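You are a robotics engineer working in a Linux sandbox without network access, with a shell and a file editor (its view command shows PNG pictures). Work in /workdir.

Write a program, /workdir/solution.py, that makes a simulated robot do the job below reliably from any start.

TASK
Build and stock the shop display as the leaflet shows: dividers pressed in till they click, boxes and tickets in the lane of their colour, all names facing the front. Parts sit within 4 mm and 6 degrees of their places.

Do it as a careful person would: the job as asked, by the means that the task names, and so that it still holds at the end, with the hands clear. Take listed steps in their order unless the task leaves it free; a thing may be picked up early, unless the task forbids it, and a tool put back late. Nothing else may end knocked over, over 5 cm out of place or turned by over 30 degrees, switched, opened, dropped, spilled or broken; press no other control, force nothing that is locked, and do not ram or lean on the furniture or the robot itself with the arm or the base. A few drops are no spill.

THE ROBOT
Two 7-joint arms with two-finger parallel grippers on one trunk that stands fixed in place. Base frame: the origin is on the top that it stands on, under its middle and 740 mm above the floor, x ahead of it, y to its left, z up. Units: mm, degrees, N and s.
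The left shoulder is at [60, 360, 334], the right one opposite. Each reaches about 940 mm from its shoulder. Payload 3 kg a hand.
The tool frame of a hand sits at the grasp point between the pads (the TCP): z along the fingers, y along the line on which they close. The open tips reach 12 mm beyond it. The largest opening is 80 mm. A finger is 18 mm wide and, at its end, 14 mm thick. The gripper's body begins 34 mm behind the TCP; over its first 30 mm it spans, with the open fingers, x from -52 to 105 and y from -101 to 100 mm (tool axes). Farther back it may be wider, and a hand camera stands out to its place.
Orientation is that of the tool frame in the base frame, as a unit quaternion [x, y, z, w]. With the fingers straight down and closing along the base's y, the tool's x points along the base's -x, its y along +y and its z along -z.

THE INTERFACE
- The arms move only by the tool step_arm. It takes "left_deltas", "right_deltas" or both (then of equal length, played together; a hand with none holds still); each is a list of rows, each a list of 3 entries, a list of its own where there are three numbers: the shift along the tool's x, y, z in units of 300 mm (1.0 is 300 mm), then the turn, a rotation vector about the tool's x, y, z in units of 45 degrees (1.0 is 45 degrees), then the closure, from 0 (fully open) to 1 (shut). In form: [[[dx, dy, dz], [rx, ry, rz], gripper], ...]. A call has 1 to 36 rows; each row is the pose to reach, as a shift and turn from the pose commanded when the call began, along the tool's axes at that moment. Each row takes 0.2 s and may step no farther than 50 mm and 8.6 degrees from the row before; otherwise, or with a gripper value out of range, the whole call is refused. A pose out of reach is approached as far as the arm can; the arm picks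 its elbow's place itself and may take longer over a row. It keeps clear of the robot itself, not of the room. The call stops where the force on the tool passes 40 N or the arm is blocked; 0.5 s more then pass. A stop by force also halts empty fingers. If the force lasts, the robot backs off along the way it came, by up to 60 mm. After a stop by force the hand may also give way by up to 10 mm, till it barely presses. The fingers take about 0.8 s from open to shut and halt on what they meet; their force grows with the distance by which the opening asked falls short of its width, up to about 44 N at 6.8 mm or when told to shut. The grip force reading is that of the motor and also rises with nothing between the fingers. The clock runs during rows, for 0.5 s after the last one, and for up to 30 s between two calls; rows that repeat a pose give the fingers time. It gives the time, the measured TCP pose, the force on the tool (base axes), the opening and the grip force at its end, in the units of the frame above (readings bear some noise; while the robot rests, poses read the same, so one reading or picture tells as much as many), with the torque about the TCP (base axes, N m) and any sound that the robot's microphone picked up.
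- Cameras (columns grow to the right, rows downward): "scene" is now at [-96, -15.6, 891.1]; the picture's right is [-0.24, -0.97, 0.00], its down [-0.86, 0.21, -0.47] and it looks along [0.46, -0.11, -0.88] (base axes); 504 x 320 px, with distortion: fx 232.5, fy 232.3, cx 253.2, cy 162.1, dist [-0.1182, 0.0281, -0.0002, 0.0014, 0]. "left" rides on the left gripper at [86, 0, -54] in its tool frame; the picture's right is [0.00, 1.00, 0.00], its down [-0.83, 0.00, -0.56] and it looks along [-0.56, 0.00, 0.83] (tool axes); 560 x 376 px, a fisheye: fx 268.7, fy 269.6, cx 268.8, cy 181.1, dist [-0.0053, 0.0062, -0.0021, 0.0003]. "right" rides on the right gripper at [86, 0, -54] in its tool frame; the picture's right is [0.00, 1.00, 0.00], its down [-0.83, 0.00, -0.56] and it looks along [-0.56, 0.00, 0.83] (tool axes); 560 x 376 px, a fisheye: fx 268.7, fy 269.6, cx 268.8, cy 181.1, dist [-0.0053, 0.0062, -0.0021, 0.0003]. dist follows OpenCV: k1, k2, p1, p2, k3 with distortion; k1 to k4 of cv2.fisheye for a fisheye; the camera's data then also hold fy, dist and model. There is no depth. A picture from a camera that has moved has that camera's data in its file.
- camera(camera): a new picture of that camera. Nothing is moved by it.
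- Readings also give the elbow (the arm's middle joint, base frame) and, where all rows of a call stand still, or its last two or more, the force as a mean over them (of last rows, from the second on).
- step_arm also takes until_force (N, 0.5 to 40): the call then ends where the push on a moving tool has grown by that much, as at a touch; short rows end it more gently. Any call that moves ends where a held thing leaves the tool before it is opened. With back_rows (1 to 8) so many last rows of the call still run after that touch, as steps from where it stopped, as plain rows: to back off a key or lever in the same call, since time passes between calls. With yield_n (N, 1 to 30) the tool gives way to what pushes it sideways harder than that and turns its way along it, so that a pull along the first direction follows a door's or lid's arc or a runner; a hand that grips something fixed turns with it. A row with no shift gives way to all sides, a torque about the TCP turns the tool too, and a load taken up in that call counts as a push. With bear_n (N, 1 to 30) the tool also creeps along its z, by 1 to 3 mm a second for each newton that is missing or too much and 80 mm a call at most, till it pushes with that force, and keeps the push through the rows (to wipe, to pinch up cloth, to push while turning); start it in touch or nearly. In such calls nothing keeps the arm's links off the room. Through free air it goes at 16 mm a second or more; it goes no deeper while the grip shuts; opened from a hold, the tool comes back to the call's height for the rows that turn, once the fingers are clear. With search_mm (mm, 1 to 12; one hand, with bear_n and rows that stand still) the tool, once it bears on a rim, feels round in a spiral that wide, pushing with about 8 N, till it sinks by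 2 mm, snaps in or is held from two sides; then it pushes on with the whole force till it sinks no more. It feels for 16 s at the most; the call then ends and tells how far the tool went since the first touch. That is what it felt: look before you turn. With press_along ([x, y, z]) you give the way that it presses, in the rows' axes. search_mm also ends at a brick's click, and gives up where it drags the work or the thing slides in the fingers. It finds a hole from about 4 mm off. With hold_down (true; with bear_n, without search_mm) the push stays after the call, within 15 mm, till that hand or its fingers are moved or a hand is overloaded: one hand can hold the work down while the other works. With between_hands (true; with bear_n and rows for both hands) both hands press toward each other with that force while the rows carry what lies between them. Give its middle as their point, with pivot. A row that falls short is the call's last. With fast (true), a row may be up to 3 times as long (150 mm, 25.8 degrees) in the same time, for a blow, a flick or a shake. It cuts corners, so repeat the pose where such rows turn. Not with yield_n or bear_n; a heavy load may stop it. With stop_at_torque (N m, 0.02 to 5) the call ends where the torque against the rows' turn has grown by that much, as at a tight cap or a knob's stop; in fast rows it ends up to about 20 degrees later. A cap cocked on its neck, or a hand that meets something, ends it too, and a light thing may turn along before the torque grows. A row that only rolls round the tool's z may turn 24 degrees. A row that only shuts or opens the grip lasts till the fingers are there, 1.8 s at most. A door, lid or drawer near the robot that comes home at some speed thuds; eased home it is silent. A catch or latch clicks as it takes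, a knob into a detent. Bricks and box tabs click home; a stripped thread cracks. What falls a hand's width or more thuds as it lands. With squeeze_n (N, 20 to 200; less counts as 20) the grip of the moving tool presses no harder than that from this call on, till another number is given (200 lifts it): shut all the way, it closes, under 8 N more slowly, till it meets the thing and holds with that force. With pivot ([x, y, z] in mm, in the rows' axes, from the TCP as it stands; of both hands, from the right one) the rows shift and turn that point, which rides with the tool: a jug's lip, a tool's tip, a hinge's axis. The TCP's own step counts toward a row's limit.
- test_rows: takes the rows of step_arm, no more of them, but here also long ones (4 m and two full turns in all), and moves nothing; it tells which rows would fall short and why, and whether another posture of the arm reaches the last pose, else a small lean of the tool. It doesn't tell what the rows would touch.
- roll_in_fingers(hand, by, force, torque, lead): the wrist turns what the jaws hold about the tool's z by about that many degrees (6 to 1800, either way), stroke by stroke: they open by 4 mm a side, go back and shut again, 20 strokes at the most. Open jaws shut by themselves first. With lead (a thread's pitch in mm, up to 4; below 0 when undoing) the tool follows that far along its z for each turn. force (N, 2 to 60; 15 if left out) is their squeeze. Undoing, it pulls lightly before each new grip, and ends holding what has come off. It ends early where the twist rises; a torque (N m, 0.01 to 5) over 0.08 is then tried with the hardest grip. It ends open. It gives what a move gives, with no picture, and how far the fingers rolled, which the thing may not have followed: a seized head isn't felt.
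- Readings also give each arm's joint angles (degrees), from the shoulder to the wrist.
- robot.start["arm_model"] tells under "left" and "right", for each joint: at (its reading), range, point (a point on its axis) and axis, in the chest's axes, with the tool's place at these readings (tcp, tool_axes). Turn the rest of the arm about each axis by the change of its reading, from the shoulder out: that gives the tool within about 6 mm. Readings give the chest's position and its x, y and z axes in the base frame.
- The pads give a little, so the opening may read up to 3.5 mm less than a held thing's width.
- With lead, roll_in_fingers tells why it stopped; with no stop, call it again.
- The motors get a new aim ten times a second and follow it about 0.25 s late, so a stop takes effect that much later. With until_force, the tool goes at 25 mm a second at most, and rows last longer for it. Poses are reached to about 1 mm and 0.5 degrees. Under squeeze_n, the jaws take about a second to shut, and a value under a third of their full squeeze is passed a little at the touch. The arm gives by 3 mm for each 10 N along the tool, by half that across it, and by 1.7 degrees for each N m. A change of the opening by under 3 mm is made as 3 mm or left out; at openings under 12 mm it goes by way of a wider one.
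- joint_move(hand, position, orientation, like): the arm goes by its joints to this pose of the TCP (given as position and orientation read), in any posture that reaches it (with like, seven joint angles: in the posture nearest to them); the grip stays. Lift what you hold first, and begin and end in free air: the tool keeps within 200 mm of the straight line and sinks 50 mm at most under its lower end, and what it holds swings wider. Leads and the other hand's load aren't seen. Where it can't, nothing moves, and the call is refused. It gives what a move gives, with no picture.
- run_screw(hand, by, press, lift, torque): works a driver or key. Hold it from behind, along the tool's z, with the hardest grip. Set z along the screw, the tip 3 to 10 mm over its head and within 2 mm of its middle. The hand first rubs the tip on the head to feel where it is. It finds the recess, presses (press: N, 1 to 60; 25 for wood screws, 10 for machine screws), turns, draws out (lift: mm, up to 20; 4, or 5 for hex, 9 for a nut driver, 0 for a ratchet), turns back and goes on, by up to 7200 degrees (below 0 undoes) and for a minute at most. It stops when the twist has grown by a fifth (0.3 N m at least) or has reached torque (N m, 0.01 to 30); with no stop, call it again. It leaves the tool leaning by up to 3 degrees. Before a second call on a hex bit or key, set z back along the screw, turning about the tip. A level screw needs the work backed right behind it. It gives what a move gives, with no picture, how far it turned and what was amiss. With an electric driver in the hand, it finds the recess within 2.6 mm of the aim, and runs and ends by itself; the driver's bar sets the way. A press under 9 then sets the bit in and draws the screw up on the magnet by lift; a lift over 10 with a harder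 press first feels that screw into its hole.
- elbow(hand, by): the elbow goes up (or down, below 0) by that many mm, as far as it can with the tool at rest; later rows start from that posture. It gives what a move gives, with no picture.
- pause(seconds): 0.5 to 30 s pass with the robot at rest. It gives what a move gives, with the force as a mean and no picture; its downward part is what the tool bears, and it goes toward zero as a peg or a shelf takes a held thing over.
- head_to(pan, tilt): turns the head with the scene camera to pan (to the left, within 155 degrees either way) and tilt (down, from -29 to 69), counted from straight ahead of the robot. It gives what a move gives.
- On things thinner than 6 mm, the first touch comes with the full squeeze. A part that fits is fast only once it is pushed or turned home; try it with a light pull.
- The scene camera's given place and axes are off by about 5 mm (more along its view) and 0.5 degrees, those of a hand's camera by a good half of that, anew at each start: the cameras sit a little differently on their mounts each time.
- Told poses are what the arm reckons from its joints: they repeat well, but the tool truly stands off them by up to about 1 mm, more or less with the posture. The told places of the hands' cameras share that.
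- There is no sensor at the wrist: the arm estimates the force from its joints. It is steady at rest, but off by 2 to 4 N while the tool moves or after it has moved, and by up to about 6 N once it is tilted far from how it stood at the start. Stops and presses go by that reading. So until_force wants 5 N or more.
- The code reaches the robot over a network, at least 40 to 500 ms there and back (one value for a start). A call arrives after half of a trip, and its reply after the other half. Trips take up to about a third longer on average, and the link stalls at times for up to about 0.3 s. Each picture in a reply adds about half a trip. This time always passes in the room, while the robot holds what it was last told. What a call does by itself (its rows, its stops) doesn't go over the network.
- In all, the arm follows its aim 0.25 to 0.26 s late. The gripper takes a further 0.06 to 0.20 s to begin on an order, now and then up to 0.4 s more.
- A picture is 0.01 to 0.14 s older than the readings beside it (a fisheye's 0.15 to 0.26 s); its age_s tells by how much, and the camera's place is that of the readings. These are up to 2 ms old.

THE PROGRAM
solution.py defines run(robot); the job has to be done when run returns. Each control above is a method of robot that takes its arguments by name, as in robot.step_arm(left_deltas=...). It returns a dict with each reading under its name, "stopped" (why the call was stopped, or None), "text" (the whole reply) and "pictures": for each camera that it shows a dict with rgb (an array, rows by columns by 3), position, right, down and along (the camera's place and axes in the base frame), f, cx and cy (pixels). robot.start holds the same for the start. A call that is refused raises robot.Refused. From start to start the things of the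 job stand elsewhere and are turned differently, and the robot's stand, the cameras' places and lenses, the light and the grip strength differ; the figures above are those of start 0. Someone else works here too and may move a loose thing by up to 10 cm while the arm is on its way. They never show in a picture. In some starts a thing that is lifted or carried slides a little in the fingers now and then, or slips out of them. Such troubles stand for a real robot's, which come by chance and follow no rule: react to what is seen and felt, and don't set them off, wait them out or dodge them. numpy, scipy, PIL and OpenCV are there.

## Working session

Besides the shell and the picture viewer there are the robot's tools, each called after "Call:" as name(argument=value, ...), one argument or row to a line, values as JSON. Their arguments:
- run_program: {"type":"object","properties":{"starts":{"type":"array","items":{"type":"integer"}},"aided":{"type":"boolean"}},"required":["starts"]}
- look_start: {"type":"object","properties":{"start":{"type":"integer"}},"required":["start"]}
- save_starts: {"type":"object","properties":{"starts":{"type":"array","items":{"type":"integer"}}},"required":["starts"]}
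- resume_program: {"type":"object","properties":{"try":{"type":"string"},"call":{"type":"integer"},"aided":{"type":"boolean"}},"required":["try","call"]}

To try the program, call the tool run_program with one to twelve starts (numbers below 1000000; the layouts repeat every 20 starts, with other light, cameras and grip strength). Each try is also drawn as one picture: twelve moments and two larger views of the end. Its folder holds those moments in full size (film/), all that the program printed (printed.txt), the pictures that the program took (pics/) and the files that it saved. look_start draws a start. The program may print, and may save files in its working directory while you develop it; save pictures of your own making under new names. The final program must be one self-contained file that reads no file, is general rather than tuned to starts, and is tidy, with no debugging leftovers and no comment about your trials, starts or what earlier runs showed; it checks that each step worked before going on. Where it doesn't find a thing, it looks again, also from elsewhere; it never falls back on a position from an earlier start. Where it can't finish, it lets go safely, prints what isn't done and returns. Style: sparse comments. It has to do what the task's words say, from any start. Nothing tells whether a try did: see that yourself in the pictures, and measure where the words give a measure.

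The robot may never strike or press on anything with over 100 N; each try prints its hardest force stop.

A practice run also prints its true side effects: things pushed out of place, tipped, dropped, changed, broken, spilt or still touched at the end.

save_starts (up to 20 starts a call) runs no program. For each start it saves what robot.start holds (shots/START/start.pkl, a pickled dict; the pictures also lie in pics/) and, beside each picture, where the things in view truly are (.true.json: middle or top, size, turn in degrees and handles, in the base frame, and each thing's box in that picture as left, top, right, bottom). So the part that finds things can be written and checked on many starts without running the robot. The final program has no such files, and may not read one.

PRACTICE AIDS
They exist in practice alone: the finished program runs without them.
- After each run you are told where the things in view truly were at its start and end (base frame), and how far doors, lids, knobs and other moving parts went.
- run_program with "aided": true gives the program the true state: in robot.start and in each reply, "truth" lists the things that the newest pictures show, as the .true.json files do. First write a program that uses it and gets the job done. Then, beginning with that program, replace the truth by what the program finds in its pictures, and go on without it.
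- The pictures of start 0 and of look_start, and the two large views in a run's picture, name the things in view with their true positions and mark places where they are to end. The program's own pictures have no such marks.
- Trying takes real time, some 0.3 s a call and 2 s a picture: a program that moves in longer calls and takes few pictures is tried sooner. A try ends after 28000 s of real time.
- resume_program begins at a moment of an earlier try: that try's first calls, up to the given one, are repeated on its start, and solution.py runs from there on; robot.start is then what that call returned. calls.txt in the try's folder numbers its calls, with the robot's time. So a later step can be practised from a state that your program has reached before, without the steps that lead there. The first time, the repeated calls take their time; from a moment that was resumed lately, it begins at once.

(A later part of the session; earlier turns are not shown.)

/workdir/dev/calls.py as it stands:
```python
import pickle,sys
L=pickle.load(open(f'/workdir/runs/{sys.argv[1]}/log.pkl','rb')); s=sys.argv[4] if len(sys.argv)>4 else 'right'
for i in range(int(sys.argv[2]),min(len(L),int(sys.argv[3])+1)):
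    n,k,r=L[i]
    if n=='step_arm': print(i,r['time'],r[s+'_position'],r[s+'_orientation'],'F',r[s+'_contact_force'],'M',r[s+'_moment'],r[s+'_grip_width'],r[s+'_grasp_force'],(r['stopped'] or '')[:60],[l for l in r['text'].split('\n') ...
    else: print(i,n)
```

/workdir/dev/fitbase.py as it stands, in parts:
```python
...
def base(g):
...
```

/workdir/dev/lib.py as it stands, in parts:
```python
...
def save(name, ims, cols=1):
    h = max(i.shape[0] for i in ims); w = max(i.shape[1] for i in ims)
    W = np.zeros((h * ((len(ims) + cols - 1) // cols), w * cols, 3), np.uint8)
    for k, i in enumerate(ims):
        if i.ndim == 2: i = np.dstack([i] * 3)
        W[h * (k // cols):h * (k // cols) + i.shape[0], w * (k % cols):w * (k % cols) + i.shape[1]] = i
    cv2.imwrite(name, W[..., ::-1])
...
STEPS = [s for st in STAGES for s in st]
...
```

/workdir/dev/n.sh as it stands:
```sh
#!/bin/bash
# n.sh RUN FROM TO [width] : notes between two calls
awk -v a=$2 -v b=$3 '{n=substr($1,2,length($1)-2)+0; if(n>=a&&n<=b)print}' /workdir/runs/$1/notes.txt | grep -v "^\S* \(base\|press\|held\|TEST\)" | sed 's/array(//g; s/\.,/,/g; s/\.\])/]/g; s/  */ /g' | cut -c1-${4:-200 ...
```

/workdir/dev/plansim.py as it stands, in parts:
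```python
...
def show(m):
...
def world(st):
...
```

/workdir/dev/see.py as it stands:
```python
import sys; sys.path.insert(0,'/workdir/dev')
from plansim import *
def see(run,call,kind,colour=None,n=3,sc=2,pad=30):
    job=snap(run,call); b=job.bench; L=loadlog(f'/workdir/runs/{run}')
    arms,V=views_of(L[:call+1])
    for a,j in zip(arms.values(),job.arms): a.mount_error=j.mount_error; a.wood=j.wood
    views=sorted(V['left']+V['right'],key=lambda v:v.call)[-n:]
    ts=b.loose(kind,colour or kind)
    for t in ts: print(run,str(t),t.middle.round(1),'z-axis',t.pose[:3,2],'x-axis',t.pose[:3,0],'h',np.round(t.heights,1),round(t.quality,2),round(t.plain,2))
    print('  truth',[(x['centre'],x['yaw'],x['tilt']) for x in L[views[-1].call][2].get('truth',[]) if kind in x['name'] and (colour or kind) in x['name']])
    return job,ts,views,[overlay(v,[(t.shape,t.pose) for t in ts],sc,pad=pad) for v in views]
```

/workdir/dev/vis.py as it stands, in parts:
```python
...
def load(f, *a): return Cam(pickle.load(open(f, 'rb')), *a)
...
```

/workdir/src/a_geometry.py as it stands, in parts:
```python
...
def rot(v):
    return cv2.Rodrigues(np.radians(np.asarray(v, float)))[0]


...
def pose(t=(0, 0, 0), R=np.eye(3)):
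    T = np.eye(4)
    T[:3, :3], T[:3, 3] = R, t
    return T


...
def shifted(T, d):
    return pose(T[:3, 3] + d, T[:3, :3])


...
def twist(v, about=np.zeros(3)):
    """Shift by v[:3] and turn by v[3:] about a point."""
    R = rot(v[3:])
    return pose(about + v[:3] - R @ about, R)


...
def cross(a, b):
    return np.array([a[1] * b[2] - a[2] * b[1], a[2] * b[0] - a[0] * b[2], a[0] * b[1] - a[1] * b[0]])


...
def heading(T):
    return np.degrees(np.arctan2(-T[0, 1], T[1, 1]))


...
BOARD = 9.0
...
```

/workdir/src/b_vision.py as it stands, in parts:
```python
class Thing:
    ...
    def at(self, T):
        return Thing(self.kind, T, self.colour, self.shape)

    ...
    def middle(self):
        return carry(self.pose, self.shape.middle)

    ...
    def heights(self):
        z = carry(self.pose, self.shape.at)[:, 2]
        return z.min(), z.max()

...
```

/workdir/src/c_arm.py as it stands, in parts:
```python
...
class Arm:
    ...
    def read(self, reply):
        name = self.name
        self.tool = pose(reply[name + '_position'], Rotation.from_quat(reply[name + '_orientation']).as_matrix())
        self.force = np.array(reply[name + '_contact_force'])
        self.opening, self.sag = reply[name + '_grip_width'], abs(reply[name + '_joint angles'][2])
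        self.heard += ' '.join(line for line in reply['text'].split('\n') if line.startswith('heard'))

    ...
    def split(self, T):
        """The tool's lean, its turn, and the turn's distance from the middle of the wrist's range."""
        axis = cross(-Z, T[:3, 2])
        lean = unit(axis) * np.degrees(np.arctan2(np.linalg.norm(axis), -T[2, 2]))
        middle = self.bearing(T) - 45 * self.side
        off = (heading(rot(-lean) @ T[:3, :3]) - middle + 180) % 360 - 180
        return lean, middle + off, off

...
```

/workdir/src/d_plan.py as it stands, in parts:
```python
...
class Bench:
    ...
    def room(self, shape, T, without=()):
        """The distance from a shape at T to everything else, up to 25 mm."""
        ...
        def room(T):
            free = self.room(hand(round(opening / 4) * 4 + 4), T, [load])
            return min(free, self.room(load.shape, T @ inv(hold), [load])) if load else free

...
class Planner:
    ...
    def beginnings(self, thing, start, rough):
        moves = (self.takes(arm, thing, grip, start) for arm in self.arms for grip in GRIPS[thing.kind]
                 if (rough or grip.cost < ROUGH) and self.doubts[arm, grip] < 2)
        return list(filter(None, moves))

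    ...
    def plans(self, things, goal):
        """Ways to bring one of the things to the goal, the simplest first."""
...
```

```bash
cd /workdir && tail -25 runs/036_start153/notes.txt | cut -c1-260; ls runs/036_start153 runs/036_start153/film
```

```text
[598] plan [('orange ticket', 'left', [-12.0, 0.0, 49.0], 0, [267.0, 26.0, 9.0])] 49
[601] pick orange ticket left [-11.95   0.15  49.21] [-39.   0. 176.] moved [-1.21 -0.54  0.19] [0.63 1.5  0.74] 0.63 70 <err [-0.3 -0.7  0.4] yaw 1 tilt 28>
[604] drag orange ticket [-15.    25.98   0.  ] [293.2  -2.1  54.5] [0.1 2.2 1.2] <err [-0.3 -0.7  0.4] yaw -1 tilt 29>
[606] dragged [278.1  23.8 102.8] <err [-14.3  25.3 -14.5] yaw 5 tilt 37>
[615] gone orange ticket
[615] stock [('orange ticket', array([289.,  -0.,  26.]), -6, 0.87, 0.72)]
[615] STEP ('ticket', 'orange', (-45.7, 0.0, 13)) 3
[630] front orange ticket 0.7159335578965648 0.7627562282421374 0.8883685038420382 [ 0.61 -0.58 -0.37] <err [ 0.6 -0.3 -0.9] yaw -1 tilt 37>
[636] plan [('orange ticket', 'left', [-16.0, 0.0, 46.0], 0, [267.0, 65.0, 9.0])] 47
[639] pick orange ticket left [-15.51   0.42  46.11] [-39.   0. 176.] moved [-1.28 -0.02  1.13] [-0.54  1.03  0.51] 0.83 73 <err [-0.7 -0.3  0.2] yaw -0 tilt 37>
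[642] drag orange ticket [-11.29  64.01   0.  ] [292.1  -0.3  53.5] [0.4 2.5 0.4] <err [-0.7 -0.3  0.2] yaw -0 tilt 37>
[644] dragged [280.6  64.6  82.4] <err [-8.  64.7 -9.5] yaw 14 tilt 55>
[653] gone orange ticket
[653] stock [('orange ticket', array([285.,  -2.,  21.]), -19, 0.9, 0.72)]
[653] STEP ('ticket', 'orange', (-45.7, 0.0, 13)) 4
[668] front orange ticket 0.7201607470139255 0.735283559501321 0.9129997590253275 [ 0.67 -0.28 -0.46] <err [ 1.2 -0.4 -0.1] yaw 0 tilt 55>
[668] TROUBLE no hand can get at it
[679] stock [('orange ticket', array([286.,  -1.,  20.]), -20, 0.9, 0.74)]
[679] STEP ('ticket', 'orange', (-45.7, 0.0, 13)) 5
[679] TROUBLE no hand can get at it
[694] stock [('orange ticket', array([286.,  -1.,  20.]), -20, 0.9, 0.74)]
[694] STEP ('ticket', 'orange', (-45.7, 0.0, 13)) 6
[694] TROUBLE no hand can get at it
[709] stock [('orange ticket', array([286.,  -1.,  20.]), -20, 0.9, 0.74)]
[709] GAVE UP 5 too many attempts with the orange ticket failed
runs/036_start153:
calls.txt
film
film.png
log.pkl
notes.txt
pics
printed.txt
snaps.pkl
solution.py

runs/036_start153/film:
00_0s.png
01_46s.png
02_83s.png
03_149s.png
04_217s.png
05_334s.png
06_467s.png
07_681s.png
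08_804s.png
09_991s.png
10_1174s.png
11_1421s.png
```

```bash
cd /workdir && cat > /tmp/v.py <<'E'
import sys; sys.path.insert(0,'/workdir/dev')
from see import *
ims=[]
for run,call,k,c in (('036_start149',187,'divider',None),('036_start152',713,'ticket','teal'),('036_start153',598,'ticket','orange'),('036_start153',668,'ticket','orange')):
    job,ts,views,im=see(run,call,k,c,3 if k!='divider' else 7,2,45)
    ims+=[i[:330,:400] for i in im[:3]]
save('/tmp/a.png',ims,3)
E
python /tmp/v.py
```

```text
036_start149 divider [ 302.  -234.8   28.1] z-axis [-0.    0.83  0.56] x-axis [ 1.   -0.    0.01] h [ 7.5 48.3] 0.95 0.61
  truth [([353.0, 37.0, 51.0], -90.0, 0), ([353.0, -17.0, 51.0], -90.0, 0), ([303.0, -236.0, 28.0], -90.0, 56), ([353.0, 91.0, 51.0], -90.0, 0)]
  truth [([253.0, 237.0, 29.0], 1.0, 90)]Traceback (most recent call last):
  File "/tmp/v.py", line 5, in <module>
    job,ts,views,im=see(run,call,k,c,3 if k!='divider' else 7,2,45)
                    ~~~^^^^^^^^^^^^^^^^^^^^^^^^^^^^^^^^^^^^^^^^^^^^
  File "/workdir/dev/see.py", line 11, in see
    return job,ts,views,[overlay(v,[(t.shape,t.pose) for t in ts],sc,pad=pad) for v in views]
                         ~~~~~~~^^^^^^^^^^^^^^^^^^^^^^^^^^^^^^^^^^^^^^^^^^^^^
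  File "/workdir/dev/lib.py", line 51, in overlay
    Q = np.concatenate(Q)
ValueError: need at least one array to concatenate
```

View /tmp/a.png

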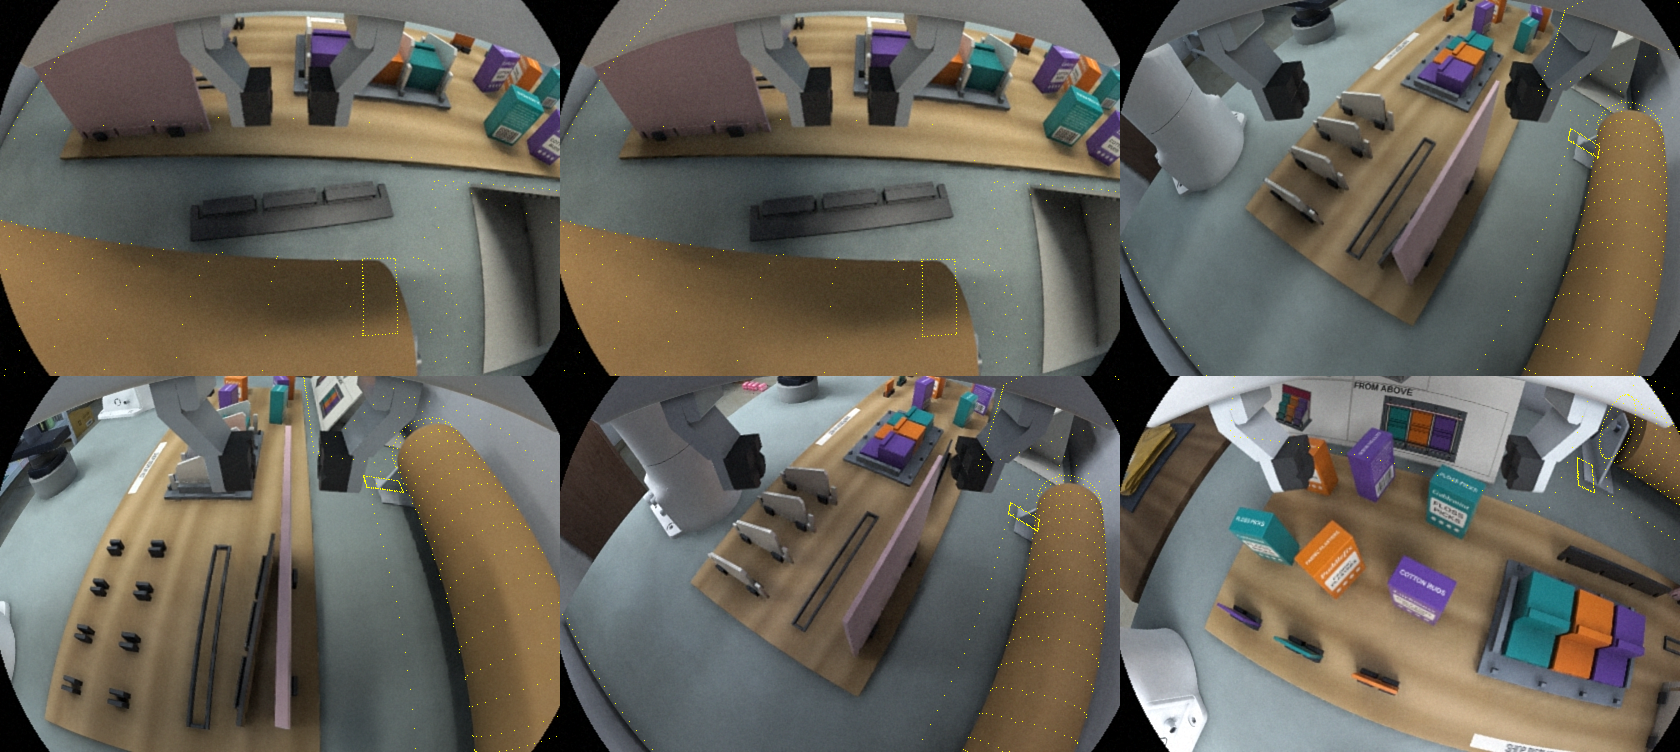

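```bash
cd /workdir && grep -n "teal ticket" runs/036_start152/notes.txt | cut -c1-170 | head -12; cat > /tmp/v.py <<'E'
import sys; sys.path.insert(0,'/workdir/dev')
from see import *
ims=[]
for run,call,k,c in (('036_start149',187,'divider',None),('036_start153',598,'ticket','orange'),('036_start153',668,'ticket','orange')):
    job,ts,views,im=see(run,call,k,c,3 if k!='divider' else 7,2,45)
    ims+=[i[:330,:400] for i in im[:3]]
save('/tmp/a.png',ims,3)
E
python /tmp/v.py
```

```text
2:[31] stock [('teal box', array([339., 351.,  44.]), 5, 0.91, 0.34), ('teal box', array([418., 198.,  45.]), 167, 0.86, 0.34), ('orange box', array([439., 350.,  44.]), 
111:[308] stock [('teal ticket', array([253., 272.,  28.]), 0, 0.67, 0.73), ('orange ticket', array([253., 192.,  28.]), 0, 0.74, 0.85), ('purple ticket', array([253., 35
144:[416] plan [('teal ticket', 'right', [-5.0, 0.0, 44.0], 40, [253.0, 272.0, 9.0])] 4
145:[420] pick teal ticket right [-5.17  0.   43.88] [-13.  -0. 180.] moved [-0.52 -2.15 -0.06] [ 0.01  0.01 -0.51] 0.88 61 <err [-0.6 -0.3 -0. ] yaw -1 tilt 0>
146:[423] grasp teal ticket right 40 39.4 [-0.7 -2.3  1.3] <err [-0.6 -0.3 -0. ] yaw -0 tilt 0>
147:[428] held teal ticket <err [ 0.   0.2 -0.5] yaw 0 tilt 0>
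148:[428] hold teal ticket ([-0.0, -0.0, 0.3], [-0.0, -1.0, 0.0], 0.94, 41) ([-0.0, -0.0, 0.3], [-0.0, -1.0, 0.0], 0.94, 41)
151:[444] front teal ticket 0.731908091880748 0.8349618942740418 0.7344346532043212 [ 0.04 -0.13 -0.57] <err [-0.3  0.3  0.1] yaw -1 tilt 0>
152:[451] plan [('teal ticket', 'right', [-5.0, 0.0, 44.0], 40, [307.0, 64.0, 30.0])] 10
153:[454] pick teal ticket right [-5.17  0.   43.88] [ 13.  -0. 179.] moved [-0.97 -0.31 -0.15] [-0.    0.01  0.75] 0.93 62 <err [-1.3  0.  -0. ] yaw 0 tilt 0>
154:[457] grasp teal ticket right 40 39.4 [-1.  -3.  -0.4] <err [-1.3  0.  -0. ] yaw 0 tilt 0>
155:[462] DROPPED teal ticket [256.9 272.5 156.9]
036_start149 divider [ 302.  -234.8   28.1] z-axis [-0.    0.83  0.56] x-axis [ 1.   -0.    0.01] h [ 7.5 48.3] 0.95 0.61
  truth [([353.0, 37.0, 51.0], -90.0, 0), ([353.0, -17.0, 51.0], -90.0, 0), ([303.0, -236.0, 28.0], -90.0, 56), ([353.0, 91.0, 51.0], -90.0, 0)]
036_start153 orange ticket [290.6  -0.4  26.9] z-axis [0.44 0.01 0.9 ] x-axis [ 0.9  -0.02 -0.44] h [ 8.8 44.9] 0.86 0.68
  truth [([290.0, 0.0, 26.0], -91.0, 28)]
036_start153 orange ticket [285.3  -1.7  21.4] z-axis [ 0.77 -0.26  0.58] x-axis [ 0.55 -0.2  -0.81] h [ 8.9 33.9] 0.9 0.72
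  truth [([285.0, -1.0, 20.0], -110.0, 55)]
```

View /tmp/a.png

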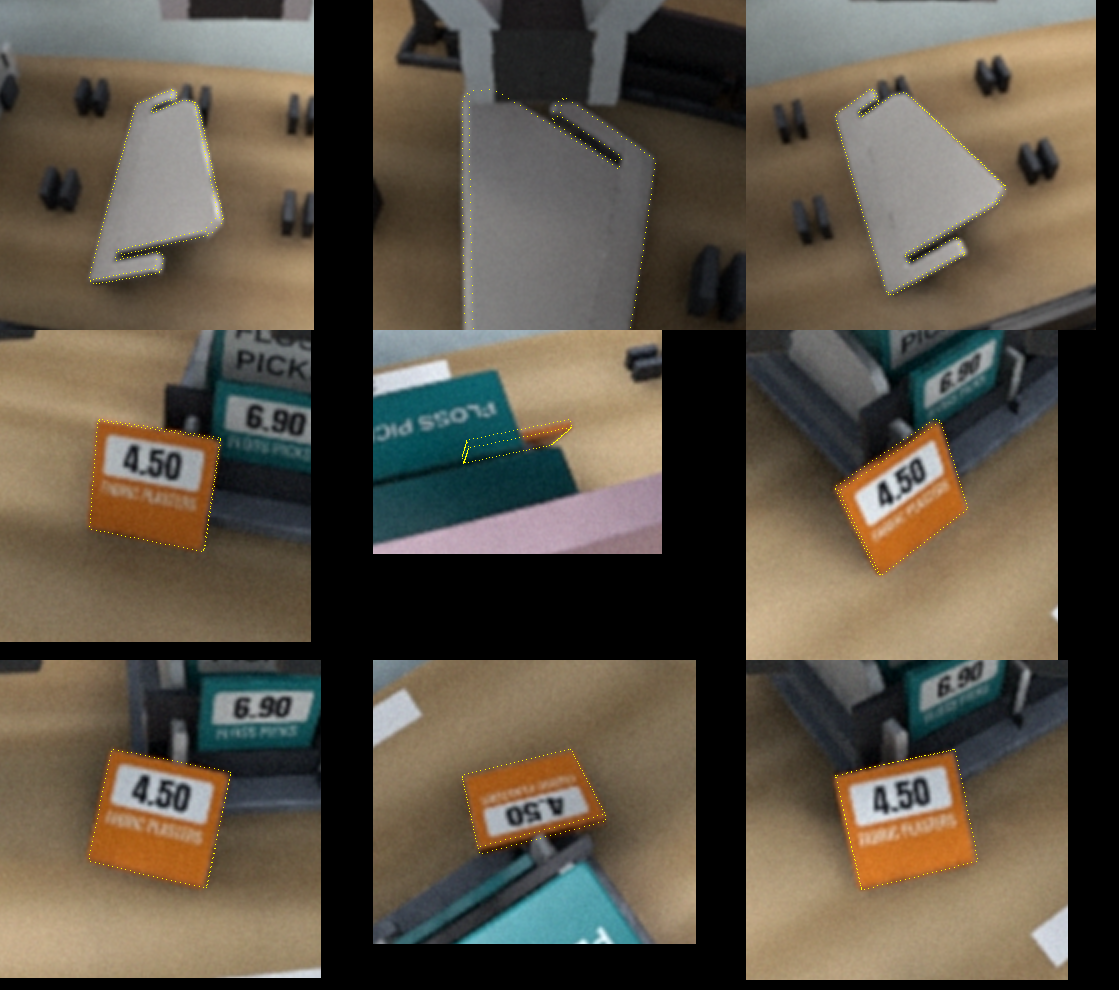

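```bash
cd /workdir && cat dev/slips.py; cat > dev/rests.py <<'E'
import sys,glob,re,pickle,os
import numpy as np
for d in sorted(glob.glob('/workdir/runs/0*')):
    if d.split('/')[-1]<sys.argv[1] or not os.path.exists(d+'/notes.txt') or not os.path.exists(d+'/log.pkl'): continue
    N=open(d+'/notes.txt').read().split('\n'); L=None; last=None; emu=False
    for l in N:
        m=re.match(r'\[(\d+)\] grasp (.*?) (left|right)',l)
        if m: last=m.group(2); emu=False
        if 'DROPPED' in l: emu=True
        if 'TROUBLE' in l and ('left the tool' in l or 'slipped' in l):
            L=L or pickle.load(open(d+'/log.pkl','rb')); c=int(re.match(r'\[(\d+)',l).group(1))
            k=last.split()[-1]; col=last.split()[0]
            if len(sys.argv)>2 and k not in sys.argv[2:]: continue
            r0=L[0][2]
            if 'truth' not in r0: continue
            tk=[t for t in r0['truth'] if t['name']=='teal price ticket']
            b=np.array(tk[0]['centre'][:2])+(100,-260) if tk else np.zeros(2)
            s=set()
            for n,kk,r in L[c:c+14]:
                if n=='camera':
                    s={(tuple((np.array(t['centre'])-np.r_[b,0]).round().astype(int).tolist()),round(t['yaw']),t['tilt']) for t in r.get('truth',[]) if t['name'].endswith(k) and col in t['name'] and (t['tilt']>4 or k in('ticket','panel','rail'))} or s
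            print(d.split('/')[-1],c,'E' if emu else 'R',last,s)
E
python dev/rests.py 024 divider ticket panel rail
```

```text
import pickle,sys,glob,os,numpy as np
for d in sorted(sum([glob.glob(f'/workdir/runs/{p}*') for p in sys.argv[1:]],[])):
    if not os.path.exists(d+'/log.pkl'): continue
    L=pickle.load(open(d+'/log.pkl','rb')); picks=0; t0=0
    for i,(n,k,r) in enumerate(L):
        if 'squeeze_n' in k: picks+=1; t0=r['time']; s='left' if 'left_deltas' in k else 'right'; p0=np.array(r[s+'_position']); w=r[s+'_grip_width']
        if 'left the tool' in (r.get('stopped') or ''):
            p=np.array(r[s+'_position']); out=''
            for m,kk,rr in L[i+1:i+40]:
                if m=='camera' and 'truth' in rr:
                    c=[(t['name'],t['centre'],t['tilt']) for t in rr['truth'] if np.linalg.norm(np.array(t['centre'])[:2]-p[:2])<130 and (t['tilt']>6)]
                    if c: out=c; break
            print(d.split('/')[-1],i,'pick',picks,'w',w,'dt',round(r['time']-t0,1),'t',r['time'],'from',p0,'moved',(p-p0).round(),out)Traceback (most recent call last):
  File "/workdir/dev/rests.py", line 12, in <module>
    k=last.split()[-1]; col=last.split()[0]
      ^^^^^^^^^^
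AttributeError: 'NoneType' object has no attribute 'split'
```

```bash
cd /workdir && sed -i "s/if 'TROUBLE' in l and (/if last and 'TROUBLE' in l and (/" dev/rests.py && python dev/rests.py 024 divider ticket panel rail; python dev/slips.py 02 03 | cut -c1-230
```

```text
027_start41 90 E divider {((-64, -190, 28), -90, 57)}
027_start42 74 E divider set()
027_start43 131 E divider {((-58, -305, 42), -90, 5)}
027_start46 131 E divider {((-64, -303, 27), -90, 59)}
027_start48 108 E divider set()
027_start48 479 E orange ticket {((-99, 180, 28), -90, 3)}
027_start56 74 E divider set()
027_start56 386 R orange ticket {((-100, 178, 28), -90, 0)}
027_start56 526 E teal ticket {((-66, 214, 11), -89, 90)}
030_start65 388 R panel {((105, -345, 85), -91, 5)}
030_start65 481 R teal ticket {((-101, 259, 28), -90, 0)}
033_start76 597 R purple ticket {((-96, 164, 23), -95, 90)}
033_start80 114 R divider set()
033_start80 1344 R divider {((-29, -148, 21), 77, 90)}
033_start80 3740 R teal ticket {((53, 244, 11), 38, 90)}
033_start83 418 R orange ticket {((-116, 133, 29), 179, 90)}
035_start121 93 E divider {((-59, -234, 27), -90, 60)}
035_start121 674 E teal ticket {((-65, 147, 11), -90, 90)}
035_start124 108 E divider {((-53, -199, 24), -90, 66)}
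035_start126 96 E divider set()
035_start126 923 E purple ticket {((-100, 339, 28), 90, 0)}
035_start128 71 E divider {((-58, -86, 58), -87, 21)}
035_start130 76 E divider {((-52, -150, 11), 164, 90)}
035_start130 489 E teal ticket {((-100, 201, 28), -90, 0)}
035_start135 76 E divider set()
036_start141 407 R panel {((106, -275, 85), -90, 5)}
036_start141 485 R orange ticket {((-100, 180, 28), -90, 0)}
036_start141 596 E teal ticket {((-100, 238, 28), -90, 0)}
036_start146 414 E orange ticket {((-95, 90, 11), -90, 90)}
036_start149 69 R divider set()
036_start149 144 R divider {((-50, -246, 28), -90, 56)}
036_start152 462 E teal ticket {((-100, 227, 29), 2, 90)}
036_start153 471 E orange ticket {((-62, 90, 26), -90, 28)}
036_start157 449 E teal ticket {((18, 260, 11), -90, 90)}
036_start158 459 E orange ticket {((-104, 120, 11), -90, 90)}
036_start159 544 R orange ticket {((-56, 166, 11), -143, 90)}
020_start0 274 pick 15 w 25.5 dt 2.9 t 510.1 from [328.  289.3  72.5] moved [  1.  -0. 107.] 
020_start1 225 pick 9 w 25.0 dt 3.5 t 391.4 from [288.1 265.5  72.1] moved [ -2. -50. 106.] [('orange plaster box', [293.0, 294.0, 44.0], 44)]
020_start7 193 pick 9 w 25.3 dt 3.5 t 366.4 from [287.   30.7  73.1] moved [ -3. -88.  90.] [('purple cotton bud box', [339.0, -21.0, 22.0], 90)]
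021_start7 8 pick 1 w 23.0 dt 3.5 t 365.9 from [287.8  30.9  73.2] moved [ -3. -88.  89.] 
024_start23 120 pick 5 w 3.2 dt 1.4 t 249.1 from [ 398.6 -200.6   42.4] moved [ 0.  0. 22.] 
024_start23 276 pick 14 w 4.0 dt 4.2 t 578.0 from [ 404.5 -370.5  154.7] moved [  0.  -1. 119.] 
024_start26 143 pick 7 w 25.4 dt 3.4 t 253.3 from [338.4  80.1  73. ] moved [ -3. -78.  90.] 
024_start29 395 pick 16 w 39.6 dt 33.2 t 675.2 from [251.3 269.1  42.4] moved [  6. -79.  -4.] [('teal price ticket', [283.0, 190.0, 11.0], 90)]
024_start31 337 pick 10 w 25.5 dt 2.9 t 561.4 from [437.8 114.4  71. ] moved [ -0.  -4. 100.] [('purple cotton bud box', [386.0, 98.0, 22.0], 90)]
027_start46 228 pick 7 w 25.5 dt 1.5 t 389.5 from [338.5  79.7  72.1] moved [ 0.  0. 22.] 
027_start56 386 pick 17 w 39.0 dt 2.9 t 630.1 from [247.  139.7  52.4] moved [  0.  -1. 115.] 
030_start65 195 pick 8 w 25.4 dt 1.7 t 402.5 from [287.7 131.1  73.1] moved [ 0.  0. 22.] 
030_start65 216 pick 9 w 25.4 dt 4.6 t 440.7 from [287.3 215.9  73.3] moved [ -2. -79.  98.] 
030_start65 388 pick 16 w 3.8 dt 1.5 t 778.9 from [ 402.7 -395.1  156.3] moved [-0.  1. 22.] 
030_start65 481 pick 19 w 39.9 dt 3.8 t 963.1 from [203.9 219.7  42.5] moved [  0. -41.  36.] 
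032_start48 55 pick 6 w 25.5 dt 2.8 t 120.6 from [456.1 177.6  52.6] moved [ -1.  -1. 114.] 
032_start48 134 pick 15 w 25.5 dt 3.4 t 297.9 from [454.7 175.8  53.1] moved [  1.  39. 130.] [('teal floss box', [494.0, 199.0, 40.0], 56)]
032_start65 73 pick 8 w 25.4 dt 3.7 t 186.5 from [367.8 144.2  53.2] moved [  0.   0. 130.] 
032_start65 89 pick 10 w 25.4 dt 3.3 t 225.9 from [366.9 150.7  53. ] moved [  0.  -2. 114.] 
033_start76 433 pick 15 w 25.5 dt 3.7 t 681.5 from [338.  300.1  71.1] moved [ 11. -90. 137.] 
033_start76 597 pick 21 w 39.1 dt 3.9 t 949.1 from [247.  219.7  52.5] moved [  22. -125.  116.] [('purple price ticket', [257.0, 124.0, 23.0], 90)]
033_start80 114 pick 2 w 4.0 dt 29.5 t 186.4 from [ 257.  -281.1   62.8] moved [ 67. 271.  74.] 
033_start80 1344 pick 21 w 4.0 dt 3.7 t 1920.2 from [ 298.1 -194.6   63.7] moved [  8.  20. 103.] [('lane divider', [274.0, -188.0, 21.0], 90)]
033_start80 2138 pick 31 w 25.4 dt 1.5 t 3009.7 from [389.3 129.7  73.2] moved [-0.  1. 21.] 
033_start80 3740 pick 52 w 39.5 dt 7.9 t 5579.4 from [201.9 220.1  43. ] moved [141.   0.  36.] [('teal price ticket', [356.0, 204.0, 11.0], 90)]
033_start82 305 pick 8 w 45.1 dt 4.5 t 551.9 from [407.5 209.1  72.7] moved [-27. -97. 106.] [('purple cotton bud box', [360.0, 178.0, 22.0], 90)]
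033_start83 418 pick 15 w 39.1 dt 6.5 t 836.6 from [208.   91.7  53. ] moved [ 17. -69. 116.] [('orange price ticket', [187.0, 43.0, 29.0], 90)]
034_start100 251 pick 9 w 25.3 dt 4.2 t 445.1 from [288.  214.6  72.5] moved [ -3. -82. 113.] [('orange plaster box', [258.0, 124.0, 22.0], 90)]
034_start101 268 pick 10 w 25.4 dt 2.6 t 439.0 from [388.1 179.   72.3] moved [  0.   0. 115.] [('teal floss box', [338.0, 189.0, 22.0], 90)]
035_start126 252 pick 9 w 25.4 dt 5.2 t 404.5 from [348.7 153.9  71.8] moved [ -17. -204.  128.] [('orange plaster box', [270.0, -42.0, 42.0], 130)]
036_start141 407 pick 14 w 3.8 dt 3.6 t 750.3 from [ 402.2 -271.3  155.6] moved [ -0.   0. 119.] 
036_start141 485 pick 16 w 39.2 dt 3.9 t 897.7 from [199.  189.6  53.1] moved [ -0.  -0. 131.] 
036_start149 69 pick 1 w 4.1 dt 2.5 t 132.2 from [ 305.8 -174.3   61.7] moved [-0. -0. 89.] 
036_start149 144 pick 4 w 4.1 dt 3.3 t 240.7 from [ 306.1 -286.6   62.7] moved [25. 78. 88.] [('lane divider', [303.0, -236.0, 28.0], 56)]
036_start159 317 pick 13 w 45.2 dt 3.5 t 568.0 from [409.   60.5  72.2] moved [ -0.   0. 121.] [('teal floss box', [449.0, 63.0, 34.0], 69)]
036_start159 544 pick 19 w 39.1 dt 5.2 t 1044.1 from [197.   90.3  53.2] moved [ 3. -0. 51.] [('orange price ticket', [247.0, 76.0, 11.0], 90)]
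```

```bash
cd /workdir && cp -r src /tmp/src_ctx10 && cat > dev/awkward.py <<'E'
import sys; sys.path.insert(0,'/workdir/dev')
from plansim import *
def gap(b,t,T):
    r=b.room(t.shape,T,[t]); return r
def case(seed,kind):
    rng=np.random.default_rng(seed)
    st=int(rng.choice([0,1,6,7,8,15,16,19])); job=world(st); b=job.bench
    n=int(rng.choice([i for i,s in enumerate(STEPS) if s[0]==kind]))
    def near(k,c,g): return min([t for t in b.things if (t.kind,t.colour)==(k,c) and not t.placed],key=lambda t:np.linalg.norm(t.middle-g[:3,3]))
    for k,c,p in STEPS[:n]:
        g=b.base.pose@pose(p); t=near(k,c,g); t.pose=g; t.placed=True
    k,c,p=STEPS[n]; goal=b.base.pose@pose(p); t=near(k,c,goal)
    if k=='divider':
        rest=[o for o in b.things if o.kind=='divider' and not o.placed]; t=rest[0] if len(rest)==1 else t
        for o,(_,_,p) in zip([o for o in rest if o is not t],STEPS[n+1:4]): o.pose=b.base.pose@pose(p); o.placed=True
    m=t.middle; t.handled=True
    thin=np.argmin(t.shape.hi-t.shape.lo); ax=np.eye(3)[thin]
    for _ in range(3000):
        u=rng.uniform(0,.8); xy=m[:2]*(1-u)+goal[:2,3]*u+rng.normal(size=2)*15
        spin=rng.choice([0,0,0,0,90,-90,180]) if k=='ticket' else 0
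        R=rot(Z*rng.normal()*(25 if k in('ticket','divider') else 8))@rot(ax*spin); T=pose(np.r_[xy,0],R)@pose(-t.shape.middle)
        T=shifted(T,Z*(BOARD+.3-t.at(T).heights[0]))
        if gap(b,t,shifted(T,Z*1))<1: continue
        if rng.uniform()<.04 and k=='ticket': ang=0; break
        s=rng.choice([-1,1]); nrm=T[:3,:3]@ax*s; hinge=cross(Z,nrm); foot=np.r_[t.at(T).middle[:2],BOARD+.3]+2*nrm
        for ang in range(3,94,3):
            U=twist(np.r_[0,0,0,hinge*min(ang,90)],foot)@T
            if gap(b,t,U)<0.3: break
            V=U
        if 10<ang<88: T=V; break
    t.pose=T
    return st,job,t,goal,(int(spin),int(ang))
if __name__=='__main__':
  for seed in range(int(sys.argv[2]),int(sys.argv[3])):
    st,job,t,goal,s=case(seed,sys.argv[1]); P=job.planner; b=job.bench
    t0=time.time(); pre=''
    pl=next(P.plans([t],goal),None)
    if pl and pl[0].thing is not t:
        m=pl[0]; pre=f'slide{(m.target-m.start)[1,3]:+.0f}'; m.thing.pose=m.target; pl=next(P.plans([t],goal),None)
    print(seed,st,s,(t.middle-b.base.pose[:3,3]).round(),round(heading(t.pose)),pre,len(P.beginnings(t,t.pose,True)),'>'.join(m.thing.kind[0]+show(m)+(f'@{m.target[2,3]:.0f}' if m.handed else '') for m in pl) if pl else 'NONE',round(time.time()-t0),flush=True)
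E
(timeout 550 python dev/awkward.py divider 0 14 > /tmp/d.txt 2>&1 &) ; timeout 550 python dev/awkward.py ticket 0 14; cat /tmp/d.txt
```

```text
0 16 (0, 24) [-110.  243.   19.] -8  23 tr-8 1
1 7 (0, 21) [-94. 197.  19.] 15  19 tl-15>tl+20far 2
2 16 (0, 72) [-77. 110.   9.] 29  0 tDRAGl[-94. -34.] 31
3 16 (0, 63) [-74.  29.  12.] -15  4 tDRAGl[-77.  64.] 37
4 15 (0, 60) [-90. 153.  12.] 0  0 tDRAGl[ 5. 30.] 24
5 15 (0, 57) [-90. 223.  13.] 6  0 tDRAGl[30.  0.] 19
6 7 (0, 18) [-119.  204.   19.] 34  31 tl-8 1
7 19 (0, 0) [-65.  99.  19.] -25  6 tl+30far 1
8 15 (90, 39) [-65.  32.  18.] -95  2 tDRAGl[-17.  98.] 20
9 7 (180, 75) [-61. 118.   8.] 151  0 tDRAGr[32. 56.] 23
10 16 (90, 54) [-93. 245.  14.] 79  2 tl+0P@253>tr-14>tr+20far 3
11 1 (-90, 30) [-65.  78.  19.] 68  0 tDRAGr[17. 98.] 22
12 8 (0, 0) [-91.  82.  19.] 25  11 tl+20far 2
13 19 (0, 48) [-95. 156.  15.] -9  7 tl+45>tr-14>tl-14 4
0 16 (0, 12) [ -34. -170.   33.] -3  3 dr+20 0
1 7 (0, 30) [ -33. -103.   31.] 1  0 dDRAGr[30.  0.] 6
2 16 (0, 72) [ -50. -154.   14.] -25  0 dDRAGl[-61.  22.] 6
3 16 (0, 69) [ -44. -112.   16.] -11  0 dDRAGl[-30.   0.] 12
4 15 (0, 27) [  -8. -222.   31.] -41 slide-75 4 dr+10 3
5 15 (0, 66) [ -23. -182.   17.] -24  0 dDRAGr[ 5. 30.] 3
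6 7 (0, 30) [ -44. -188.   31.] 7  0 NONE 7
7 19 (0, 36) [-20. -99.  29.] -11  0 dDRAGl[-65.   0.] 18
8 15 (0, 54) [ -73. -120.   23.] 24  0 dDRAGr[-30.   0.] 1
9 7 (0, 75) [  -7. -118.   12.] -10  0 dDRAGr[30.  0.] 1
10 16 (0, 51) [ -39. -231.   24.] 8  0 dDRAGr[-30.   0.] 4
11 1 (0, 21) [ -64. -110.   32.] 21  0 dDRAGl[ -5. -30.] 16
12 8 (0, 48) [ -65. -187.   25.] -3  0 dDRAGl[-30.   0.] 16
13 19 (0, 81) [  18. -114.    9.] -13  0 NONE 4
```

```bash
cd /workdir && grep -H "\] drag" runs/*/notes.txt | sed 's/runs\///; s/\/notes.txt//; s/  */ /g' | cut -c1-150 | awk '!/036_start152/' | head -50
```

```text
034_start101:[624] drag teal ticket [ 5.21 29.54 0. ] [225. 191.1 33.5] [1.9 1.7 2.1] <err [ 0.4 -0.5 1.7] yaw 0 tilt 69>
034_start101:[626] dragged [230.4 220.7 87.7] <err [ 4.6 22.1 -6.5] yaw -1 tilt 70>
034_start101:[668] drag teal ticket [15. 25.98 0. ] [226.6 199.1 33.2] [ 2.1 -0.6 1.2] <err [0.9 0.3 1. ] yaw 1 tilt 70>
034_start101:[670] dragged [241.3 225.3 86. ] <err [12.9 23.3 -0.5] yaw 1 tilt 90>
035_start121:[154] drag divider [30. 0. 0.] [ 241. -220.4 43.1] [0.3 2. 0.3] <err [ 0.6 -3.9 0.6] yaw 3 tilt 84>
035_start121:[182] drag divider [30. 0. 0.] [ 250. -224.3 42.8] [-0.7 2.4 1.4] <err [ 0.6 -2.4 0.7] yaw -86 tilt 89>
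035_start121:[184] dragged [ 280.1 -227.6 99.2] <err [ 3.6 -3.4 -13. ] yaw -92 tilt 90>
035_start124:[151] drag divider [-65. 0. 0.] [ 300.1 -188.4 40.1] [ 1. -0.6 -0.6] <err [ 0.1 1.3 -2.3] yaw 48 tilt 89>
035_start124:[153] dragged [ 235.7 -189.1 86.7] <err [-28.9 1.3 -13. ] yaw -93 tilt 89>
035_start126:[860] drag purple ticket [-93.97 34.2 0. ] [535. 107.6 55.5] [ 0.3 -3. 1. ] <err [228.1 143.9 9.3] yaw 90 tilt 0>
035_start126:[862] dragged [441.9 141.6 77.3] <err [188.1 52.1 -17.5] yaw 90 tilt 0>
036_start149:[194] drag divider [-30. 0. 0.] [ 298.9 -235.1 42.2] [1.5 1.3 1.5] <err [-0.8 1. 3.4] yaw 88 tilt 89>
036_start149:[196] dragged [ 269.3 -235.2 94.5] <err [-30.8 2. -16. ] yaw 178 tilt 65>
036_start149:[230] drag divider [-30. 0. 0.] [ 297.1 -235.8 41.7] [ 0.7 -0.9 9.9] <err [-0.9 1.5 1.7] yaw 84 tilt 91>
036_start149:[232] dragged [ 267. -236.2 95.6] <err [-30.9 2.5 -15. ] yaw 174 tilt 68>
036_start149:[266] drag divider [-30. 0. 0.] [ 297. -237.4 42.4] [ 1.6 -1.3 2.8] <err [-0.8 -0.1 2. ] yaw 77 tilt 89>
036_start149:[268] dragged [ 267.3 -237.2 95.9] <err [-31.8 0.9 -15. ] yaw 177 tilt 68>
036_start149:[302] drag divider [-30. 0. 0.] [ 296.9 -238.9 41.6] [ 1.1 -0.7 3.5] <err [-1. -0.6 2. ] yaw 82 tilt 90>
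036_start149:[304] dragged [ 266.6 -240.4 96.4] <err [-31. 1.4 -15. ] yaw 177 tilt 68>
036_start149:[338] drag divider [-30. 0. 0.] [ 296.4 -238. 41.4] [2. 0.5 1.2] <err [-1.1 -0.2 1.8] yaw 86 tilt 91>
036_start149:[340] dragged [ 266. -237.9 92.7] <err [-30.1 0.8 -15. ] yaw 177 tilt 69>
036_start153:[604] drag orange ticket [-15. 25.98 0. ] [293.2 -2.1 54.5] [0.1 2.2 1.2] <err [-0.3 -0.7 0.4] yaw -1 tilt 29>
036_start153:[606] dragged [278.1 23.8 102.8] <err [-14.3 25.3 -14.5] yaw 5 tilt 37>
036_start153:[642] drag orange ticket [-11.29 64.01 0. ] [292.1 -0.3 53.5] [0.4 2.5 0.4] <err [-0.7 -0.3 0.2] yaw -0 tilt 37>
036_start153:[644] dragged [280.6 64.6 82.4] <err [-8. 64.7 -9.5] yaw 14 tilt 55>
036_start159:[699] drag orange ticket [100. 0. 0.] [247.8 76.2 24.3] [-1.1 -1.9 -0.2] <err [ 1. 0.2 -0.3] yaw 0 tilt 90>
036_start159:[701] dragged [248.5 76. 84.5] <err [100. 0.2 -0.5] yaw 0 tilt 90>
```

```bash
cd /workdir && dev/n.sh 036_start159 544 900 190 | head -40; python dev/calls.py 036_start159 697 702 | cut -c1-260; python dev/calls.py 036_start149 192 197 | cut -c1-260
```

```text
[544] STOP stopped in row 10 (right hand): the held thing left the tool; the commanded pose is now the measured one
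[544] TROUBLE stopped in row 10 (right hand): the held thing left the tool
[563] stock [('teal ticket', [203, 170, 28], 0, 0.73, 0.64), ('purple ticket', [203, 250, 28], 0, 0.75, 0.85), ('orange ticket', [248, 76, 10], -52, 0.98, 0.75)]
[563] STEP ('ticket', 'teal', (-45.7, 54.0, 13)) 1
[570] plan [('teal ticket', 'right', [-6.0, 0.0, 43.0], 40, [257.0, -36.0, 29.0])] 11
[573] pick teal ticket right [-5.6 0. 43.28] [ 31. -0. -177.] moved [-0.75 0.02 -0.07] [ 0. 0.01 -0.02] 0.91 53 <err [-0.9 -0.2 -0.1] yaw 0 tilt 0>
[576] grasp teal ticket right 40 39.1 [-1.1 -0.4 2.2] <err [-0.9 -0.2 -0.1] yaw 0 tilt 0>
[580] hold teal ticket ([0.1, 0.0, -0.1], [0.0, -1.0, 0.0], 0.8, 24) ([0.1, 0.0, -0.1], [0.0, -1.0, 0.0], 0.8, 24)
[584] lower ticket False -0.1 [-1.2 -0.1 3.6] 
[591] confirm teal ticket [0. 0. 0.] [0. 0. 0.] 0.0 0 <err [-1.4 0.8 -0.1] yaw 0 tilt 0> <err [-1.4 0.8 -0.1] yaw 0 tilt 0>
[602] confirm teal ticket [ 0.37 -0.67 0.24] [-0.02 0.06 -0.26] 0.94 108 <err [-1.1 0.1 0.2] yaw -0 tilt 0> <err [-1.4 0.8 -0.1] yaw 0 tilt 0>
[602] STEP ('ticket', 'purple', (-45.7, -54.0, 13)) 1
[614] plan [('purple ticket', 'right', [0.0, 0.0, 34.0], 40, [202.0, 170.0, 9.0])] 20
[617] pick purple ticket right [ 0. 0. 34.] [ -0. 0. -180.] moved [-0.55 0.28 -0.04] [ 0. 0.01 -0.05] 0.73 62 <err [-0.9 -0.2 -0. ] yaw 0 tilt 0>
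[620] grasp purple ticket right 40 39.4 [-1.2 -0.1 0.9] <err [-0.9 -0.2 -0. ] yaw 0 tilt 0>
[625] hold purple ticket ([-0.8, -0.0, 0.1], [-0.0, -1.0, 0.0], 0.93, 46) ([-0.8, -0.0, 0.1], [-0.0, -1.0, 0.0], 0.93, 46)
[627] lower ticket True 10.2 [-0.8 2.3 1.2] 
[628] lower ticket True 9.9 [-0.4 0.7 0.9] 
[630] hold purple ticket ([0.2, -0.1, -0.0], [-0.0, -1.0, -0.0], 0.83, 40) ([-1.5, 0.1, -11.3], [0.0, 2.0, -0.0], 0.45, -1)
[632] lower ticket True 11.9 [-3.7 -0.8 2.2] 
[633] lower ticket True 11.9 [-2.8 -0.5 1.2] 
[635] hold purple ticket ([0.1, -0.1, 0.1], [-0.0, -1.0, -0.0], 0.82, 40) ([-0.6, 0.1, -11.1], [-0.0, -1.0, 0.0], 0.46, 0)
[637] lower ticket True 9.0 [-2.4 0.9 2.4] 
[638] lower ticket True -0.3 [-0.2 1.9 1.2] 
[640] STEP ('ticket', 'purple', (-45.7, -54.0, 13)) 2
[657] front purple ticket 0.8517243422941295 0.8979484986164505 0.8078329744564199 [ 0.06 -0.09 -0.04] <err [0.7 0.4 0.5] yaw 0 tilt 0>
[659] plan [('purple ticket', 'left', [-7.0, 0.0, 42.0], 40, [257.0, -144.0, 30.0])] 1
[663] pick purple ticket left [-7.5 0. 42.39] [-0. 30. 0.] moved [ 0.19 -0.26 -0.02] [ 0. -0.03 0.58] 0.9 47 <err [0.9 0.1 0.5] yaw 1 tilt 0>
[666] grasp purple ticket left 40 39.1 [-0.7 1.7 -1.7] <err [0.9 0.1 0.5] yaw 1 tilt 0>
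[671] hold purple ticket ([-0.0, 0.1, -0.8], [0.0, 1.0, -0.0], 0.78, 28) ([-0.0, 0.1, -0.8], [0.0, 1.0, -0.0], 0.78, 28)
[675] lower ticket False 0.3 [-2.7 0.7 -1.5] 
[682] confirm purple ticket [ 2.95 0.22 -0.02] [-0. 0.05 0.09] 0.82 28 <err [ 2.6 -0. 0.1] yaw 0 tilt 0> <err [-0.3 -0.2 0.1] yaw 0 tilt 0>
[682] STEP ('ticket', 'orange', (-45.7, 0.0, 13)) 2
[692] front orange ticket 0.7493936917749818 0.7709537684768238 0.9697907830983936 [ 0.12 0.02 -0.15] <err [ 1.3 -0. -0.2] yaw 0 tilt 90>
[693] plan [('orange ticket', 'left', [-14.0, 0.0, 19.0], 0, [337.0, 91.0, 11.0])] 43
[696] pick orange ticket left [-13.53 0.02 19. ] [ 0. 0. -120.] moved [-0.31 0.17 -0.04] [ 0.02 -0.11 -0.23] 0.95 106 <err [ 1. 0.2 -0.3] yaw 0 tilt 90>
[699] drag orange ticket [100. 0. 0.] [247.8 76.2 24.3] [-1.1 -1.9 -0.2] <err [ 1. 0.2 -0.3] yaw 0 tilt 90>
[700] STOP stopped in row 2 (left hand): the force on the tool passed its limit at 40 N (the readings are from after the stop); the commanded pose is now the measured one
[701] dragged [248.5 76. 84.5] <err [100. 0.2 -0.5] yaw 0 tilt 90>
[710] gone orange ticket
697 1387.5 [490.5, -359.7, 320.2] [-0.384, 0.923, 0.002, 0.0] F [-2.6, 0.0, 0.3] M [0.03, -0.36, 0.07] 49.6 0.1  []
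698 1389.3 [490.4, -359.9, 320.2] [-0.383, 0.924, 0.002, 0.0] F [-2.5, -0.2, 0.3] M [0.05, -0.36, 0.08] 49.6 0.1  []
699 1392.5 [490.5, -359.8, 320.2] [-0.383, 0.924, 0.002, 0.0] F [-2.4, 0.2, 0.3] M [0.03, -0.35, 0.07] 49.6 0.1 stopped in row 12 (left hand): the force on the tool changed []
700 1393.6 [490.5, -359.9, 320.2] [-0.383, 0.924, 0.002, 0.0] F [-3.0, 0.3, 0.0] M [0.02, -0.38, 0.07] 49.6 0.1 stopped in row 2 (left hand): the force on the tool passed i []
701 1395.4 [490.5, -359.7, 320.2] [-0.384, 0.923, 0.002, 0.0] F [-2.9, 0.4, -0.3] M [0.0, -0.39, 0.08] 49.6 0.0  []
702 test_rows
192 320.7 [298.8, -234.7, 82.8] [-0.001, 0.978, -0.001, -0.208] F [0.8, -0.7, 1.3] M [0.1, 0.11, 0.09] 19.9 0.1  []
193 322.1 [298.8, -234.7, 82.7] [-0.001, 0.978, -0.001, -0.208] F [0.9, -0.6, 1.2] M [0.11, 0.12, 0.09] 0.0 26.0  []
194 327.2 [298.9, -235.1, 42.2] [-0.001, 0.978, -0.001, -0.208] F [1.5, 1.3, 1.5] M [-0.07, 0.09, 0.05] 0.0 25.4 stopped in row 23 (right hand): the force on the tool change []
195 329.6 [268.4, -235.1, 35.3] [-0.001, 0.978, -0.001, -0.208] F [1.0, -0.6, 0.9] M [0.1, 0.2, 0.02] 0.0 25.3  []
196 331.2 [269.3, -235.2, 94.5] [0.0, 0.978, -0.001, -0.208] F [2.5, -0.5, -0.1] M [0.08, 0.29, -0.13] 0.0 26.0  []
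197 test_rows
```

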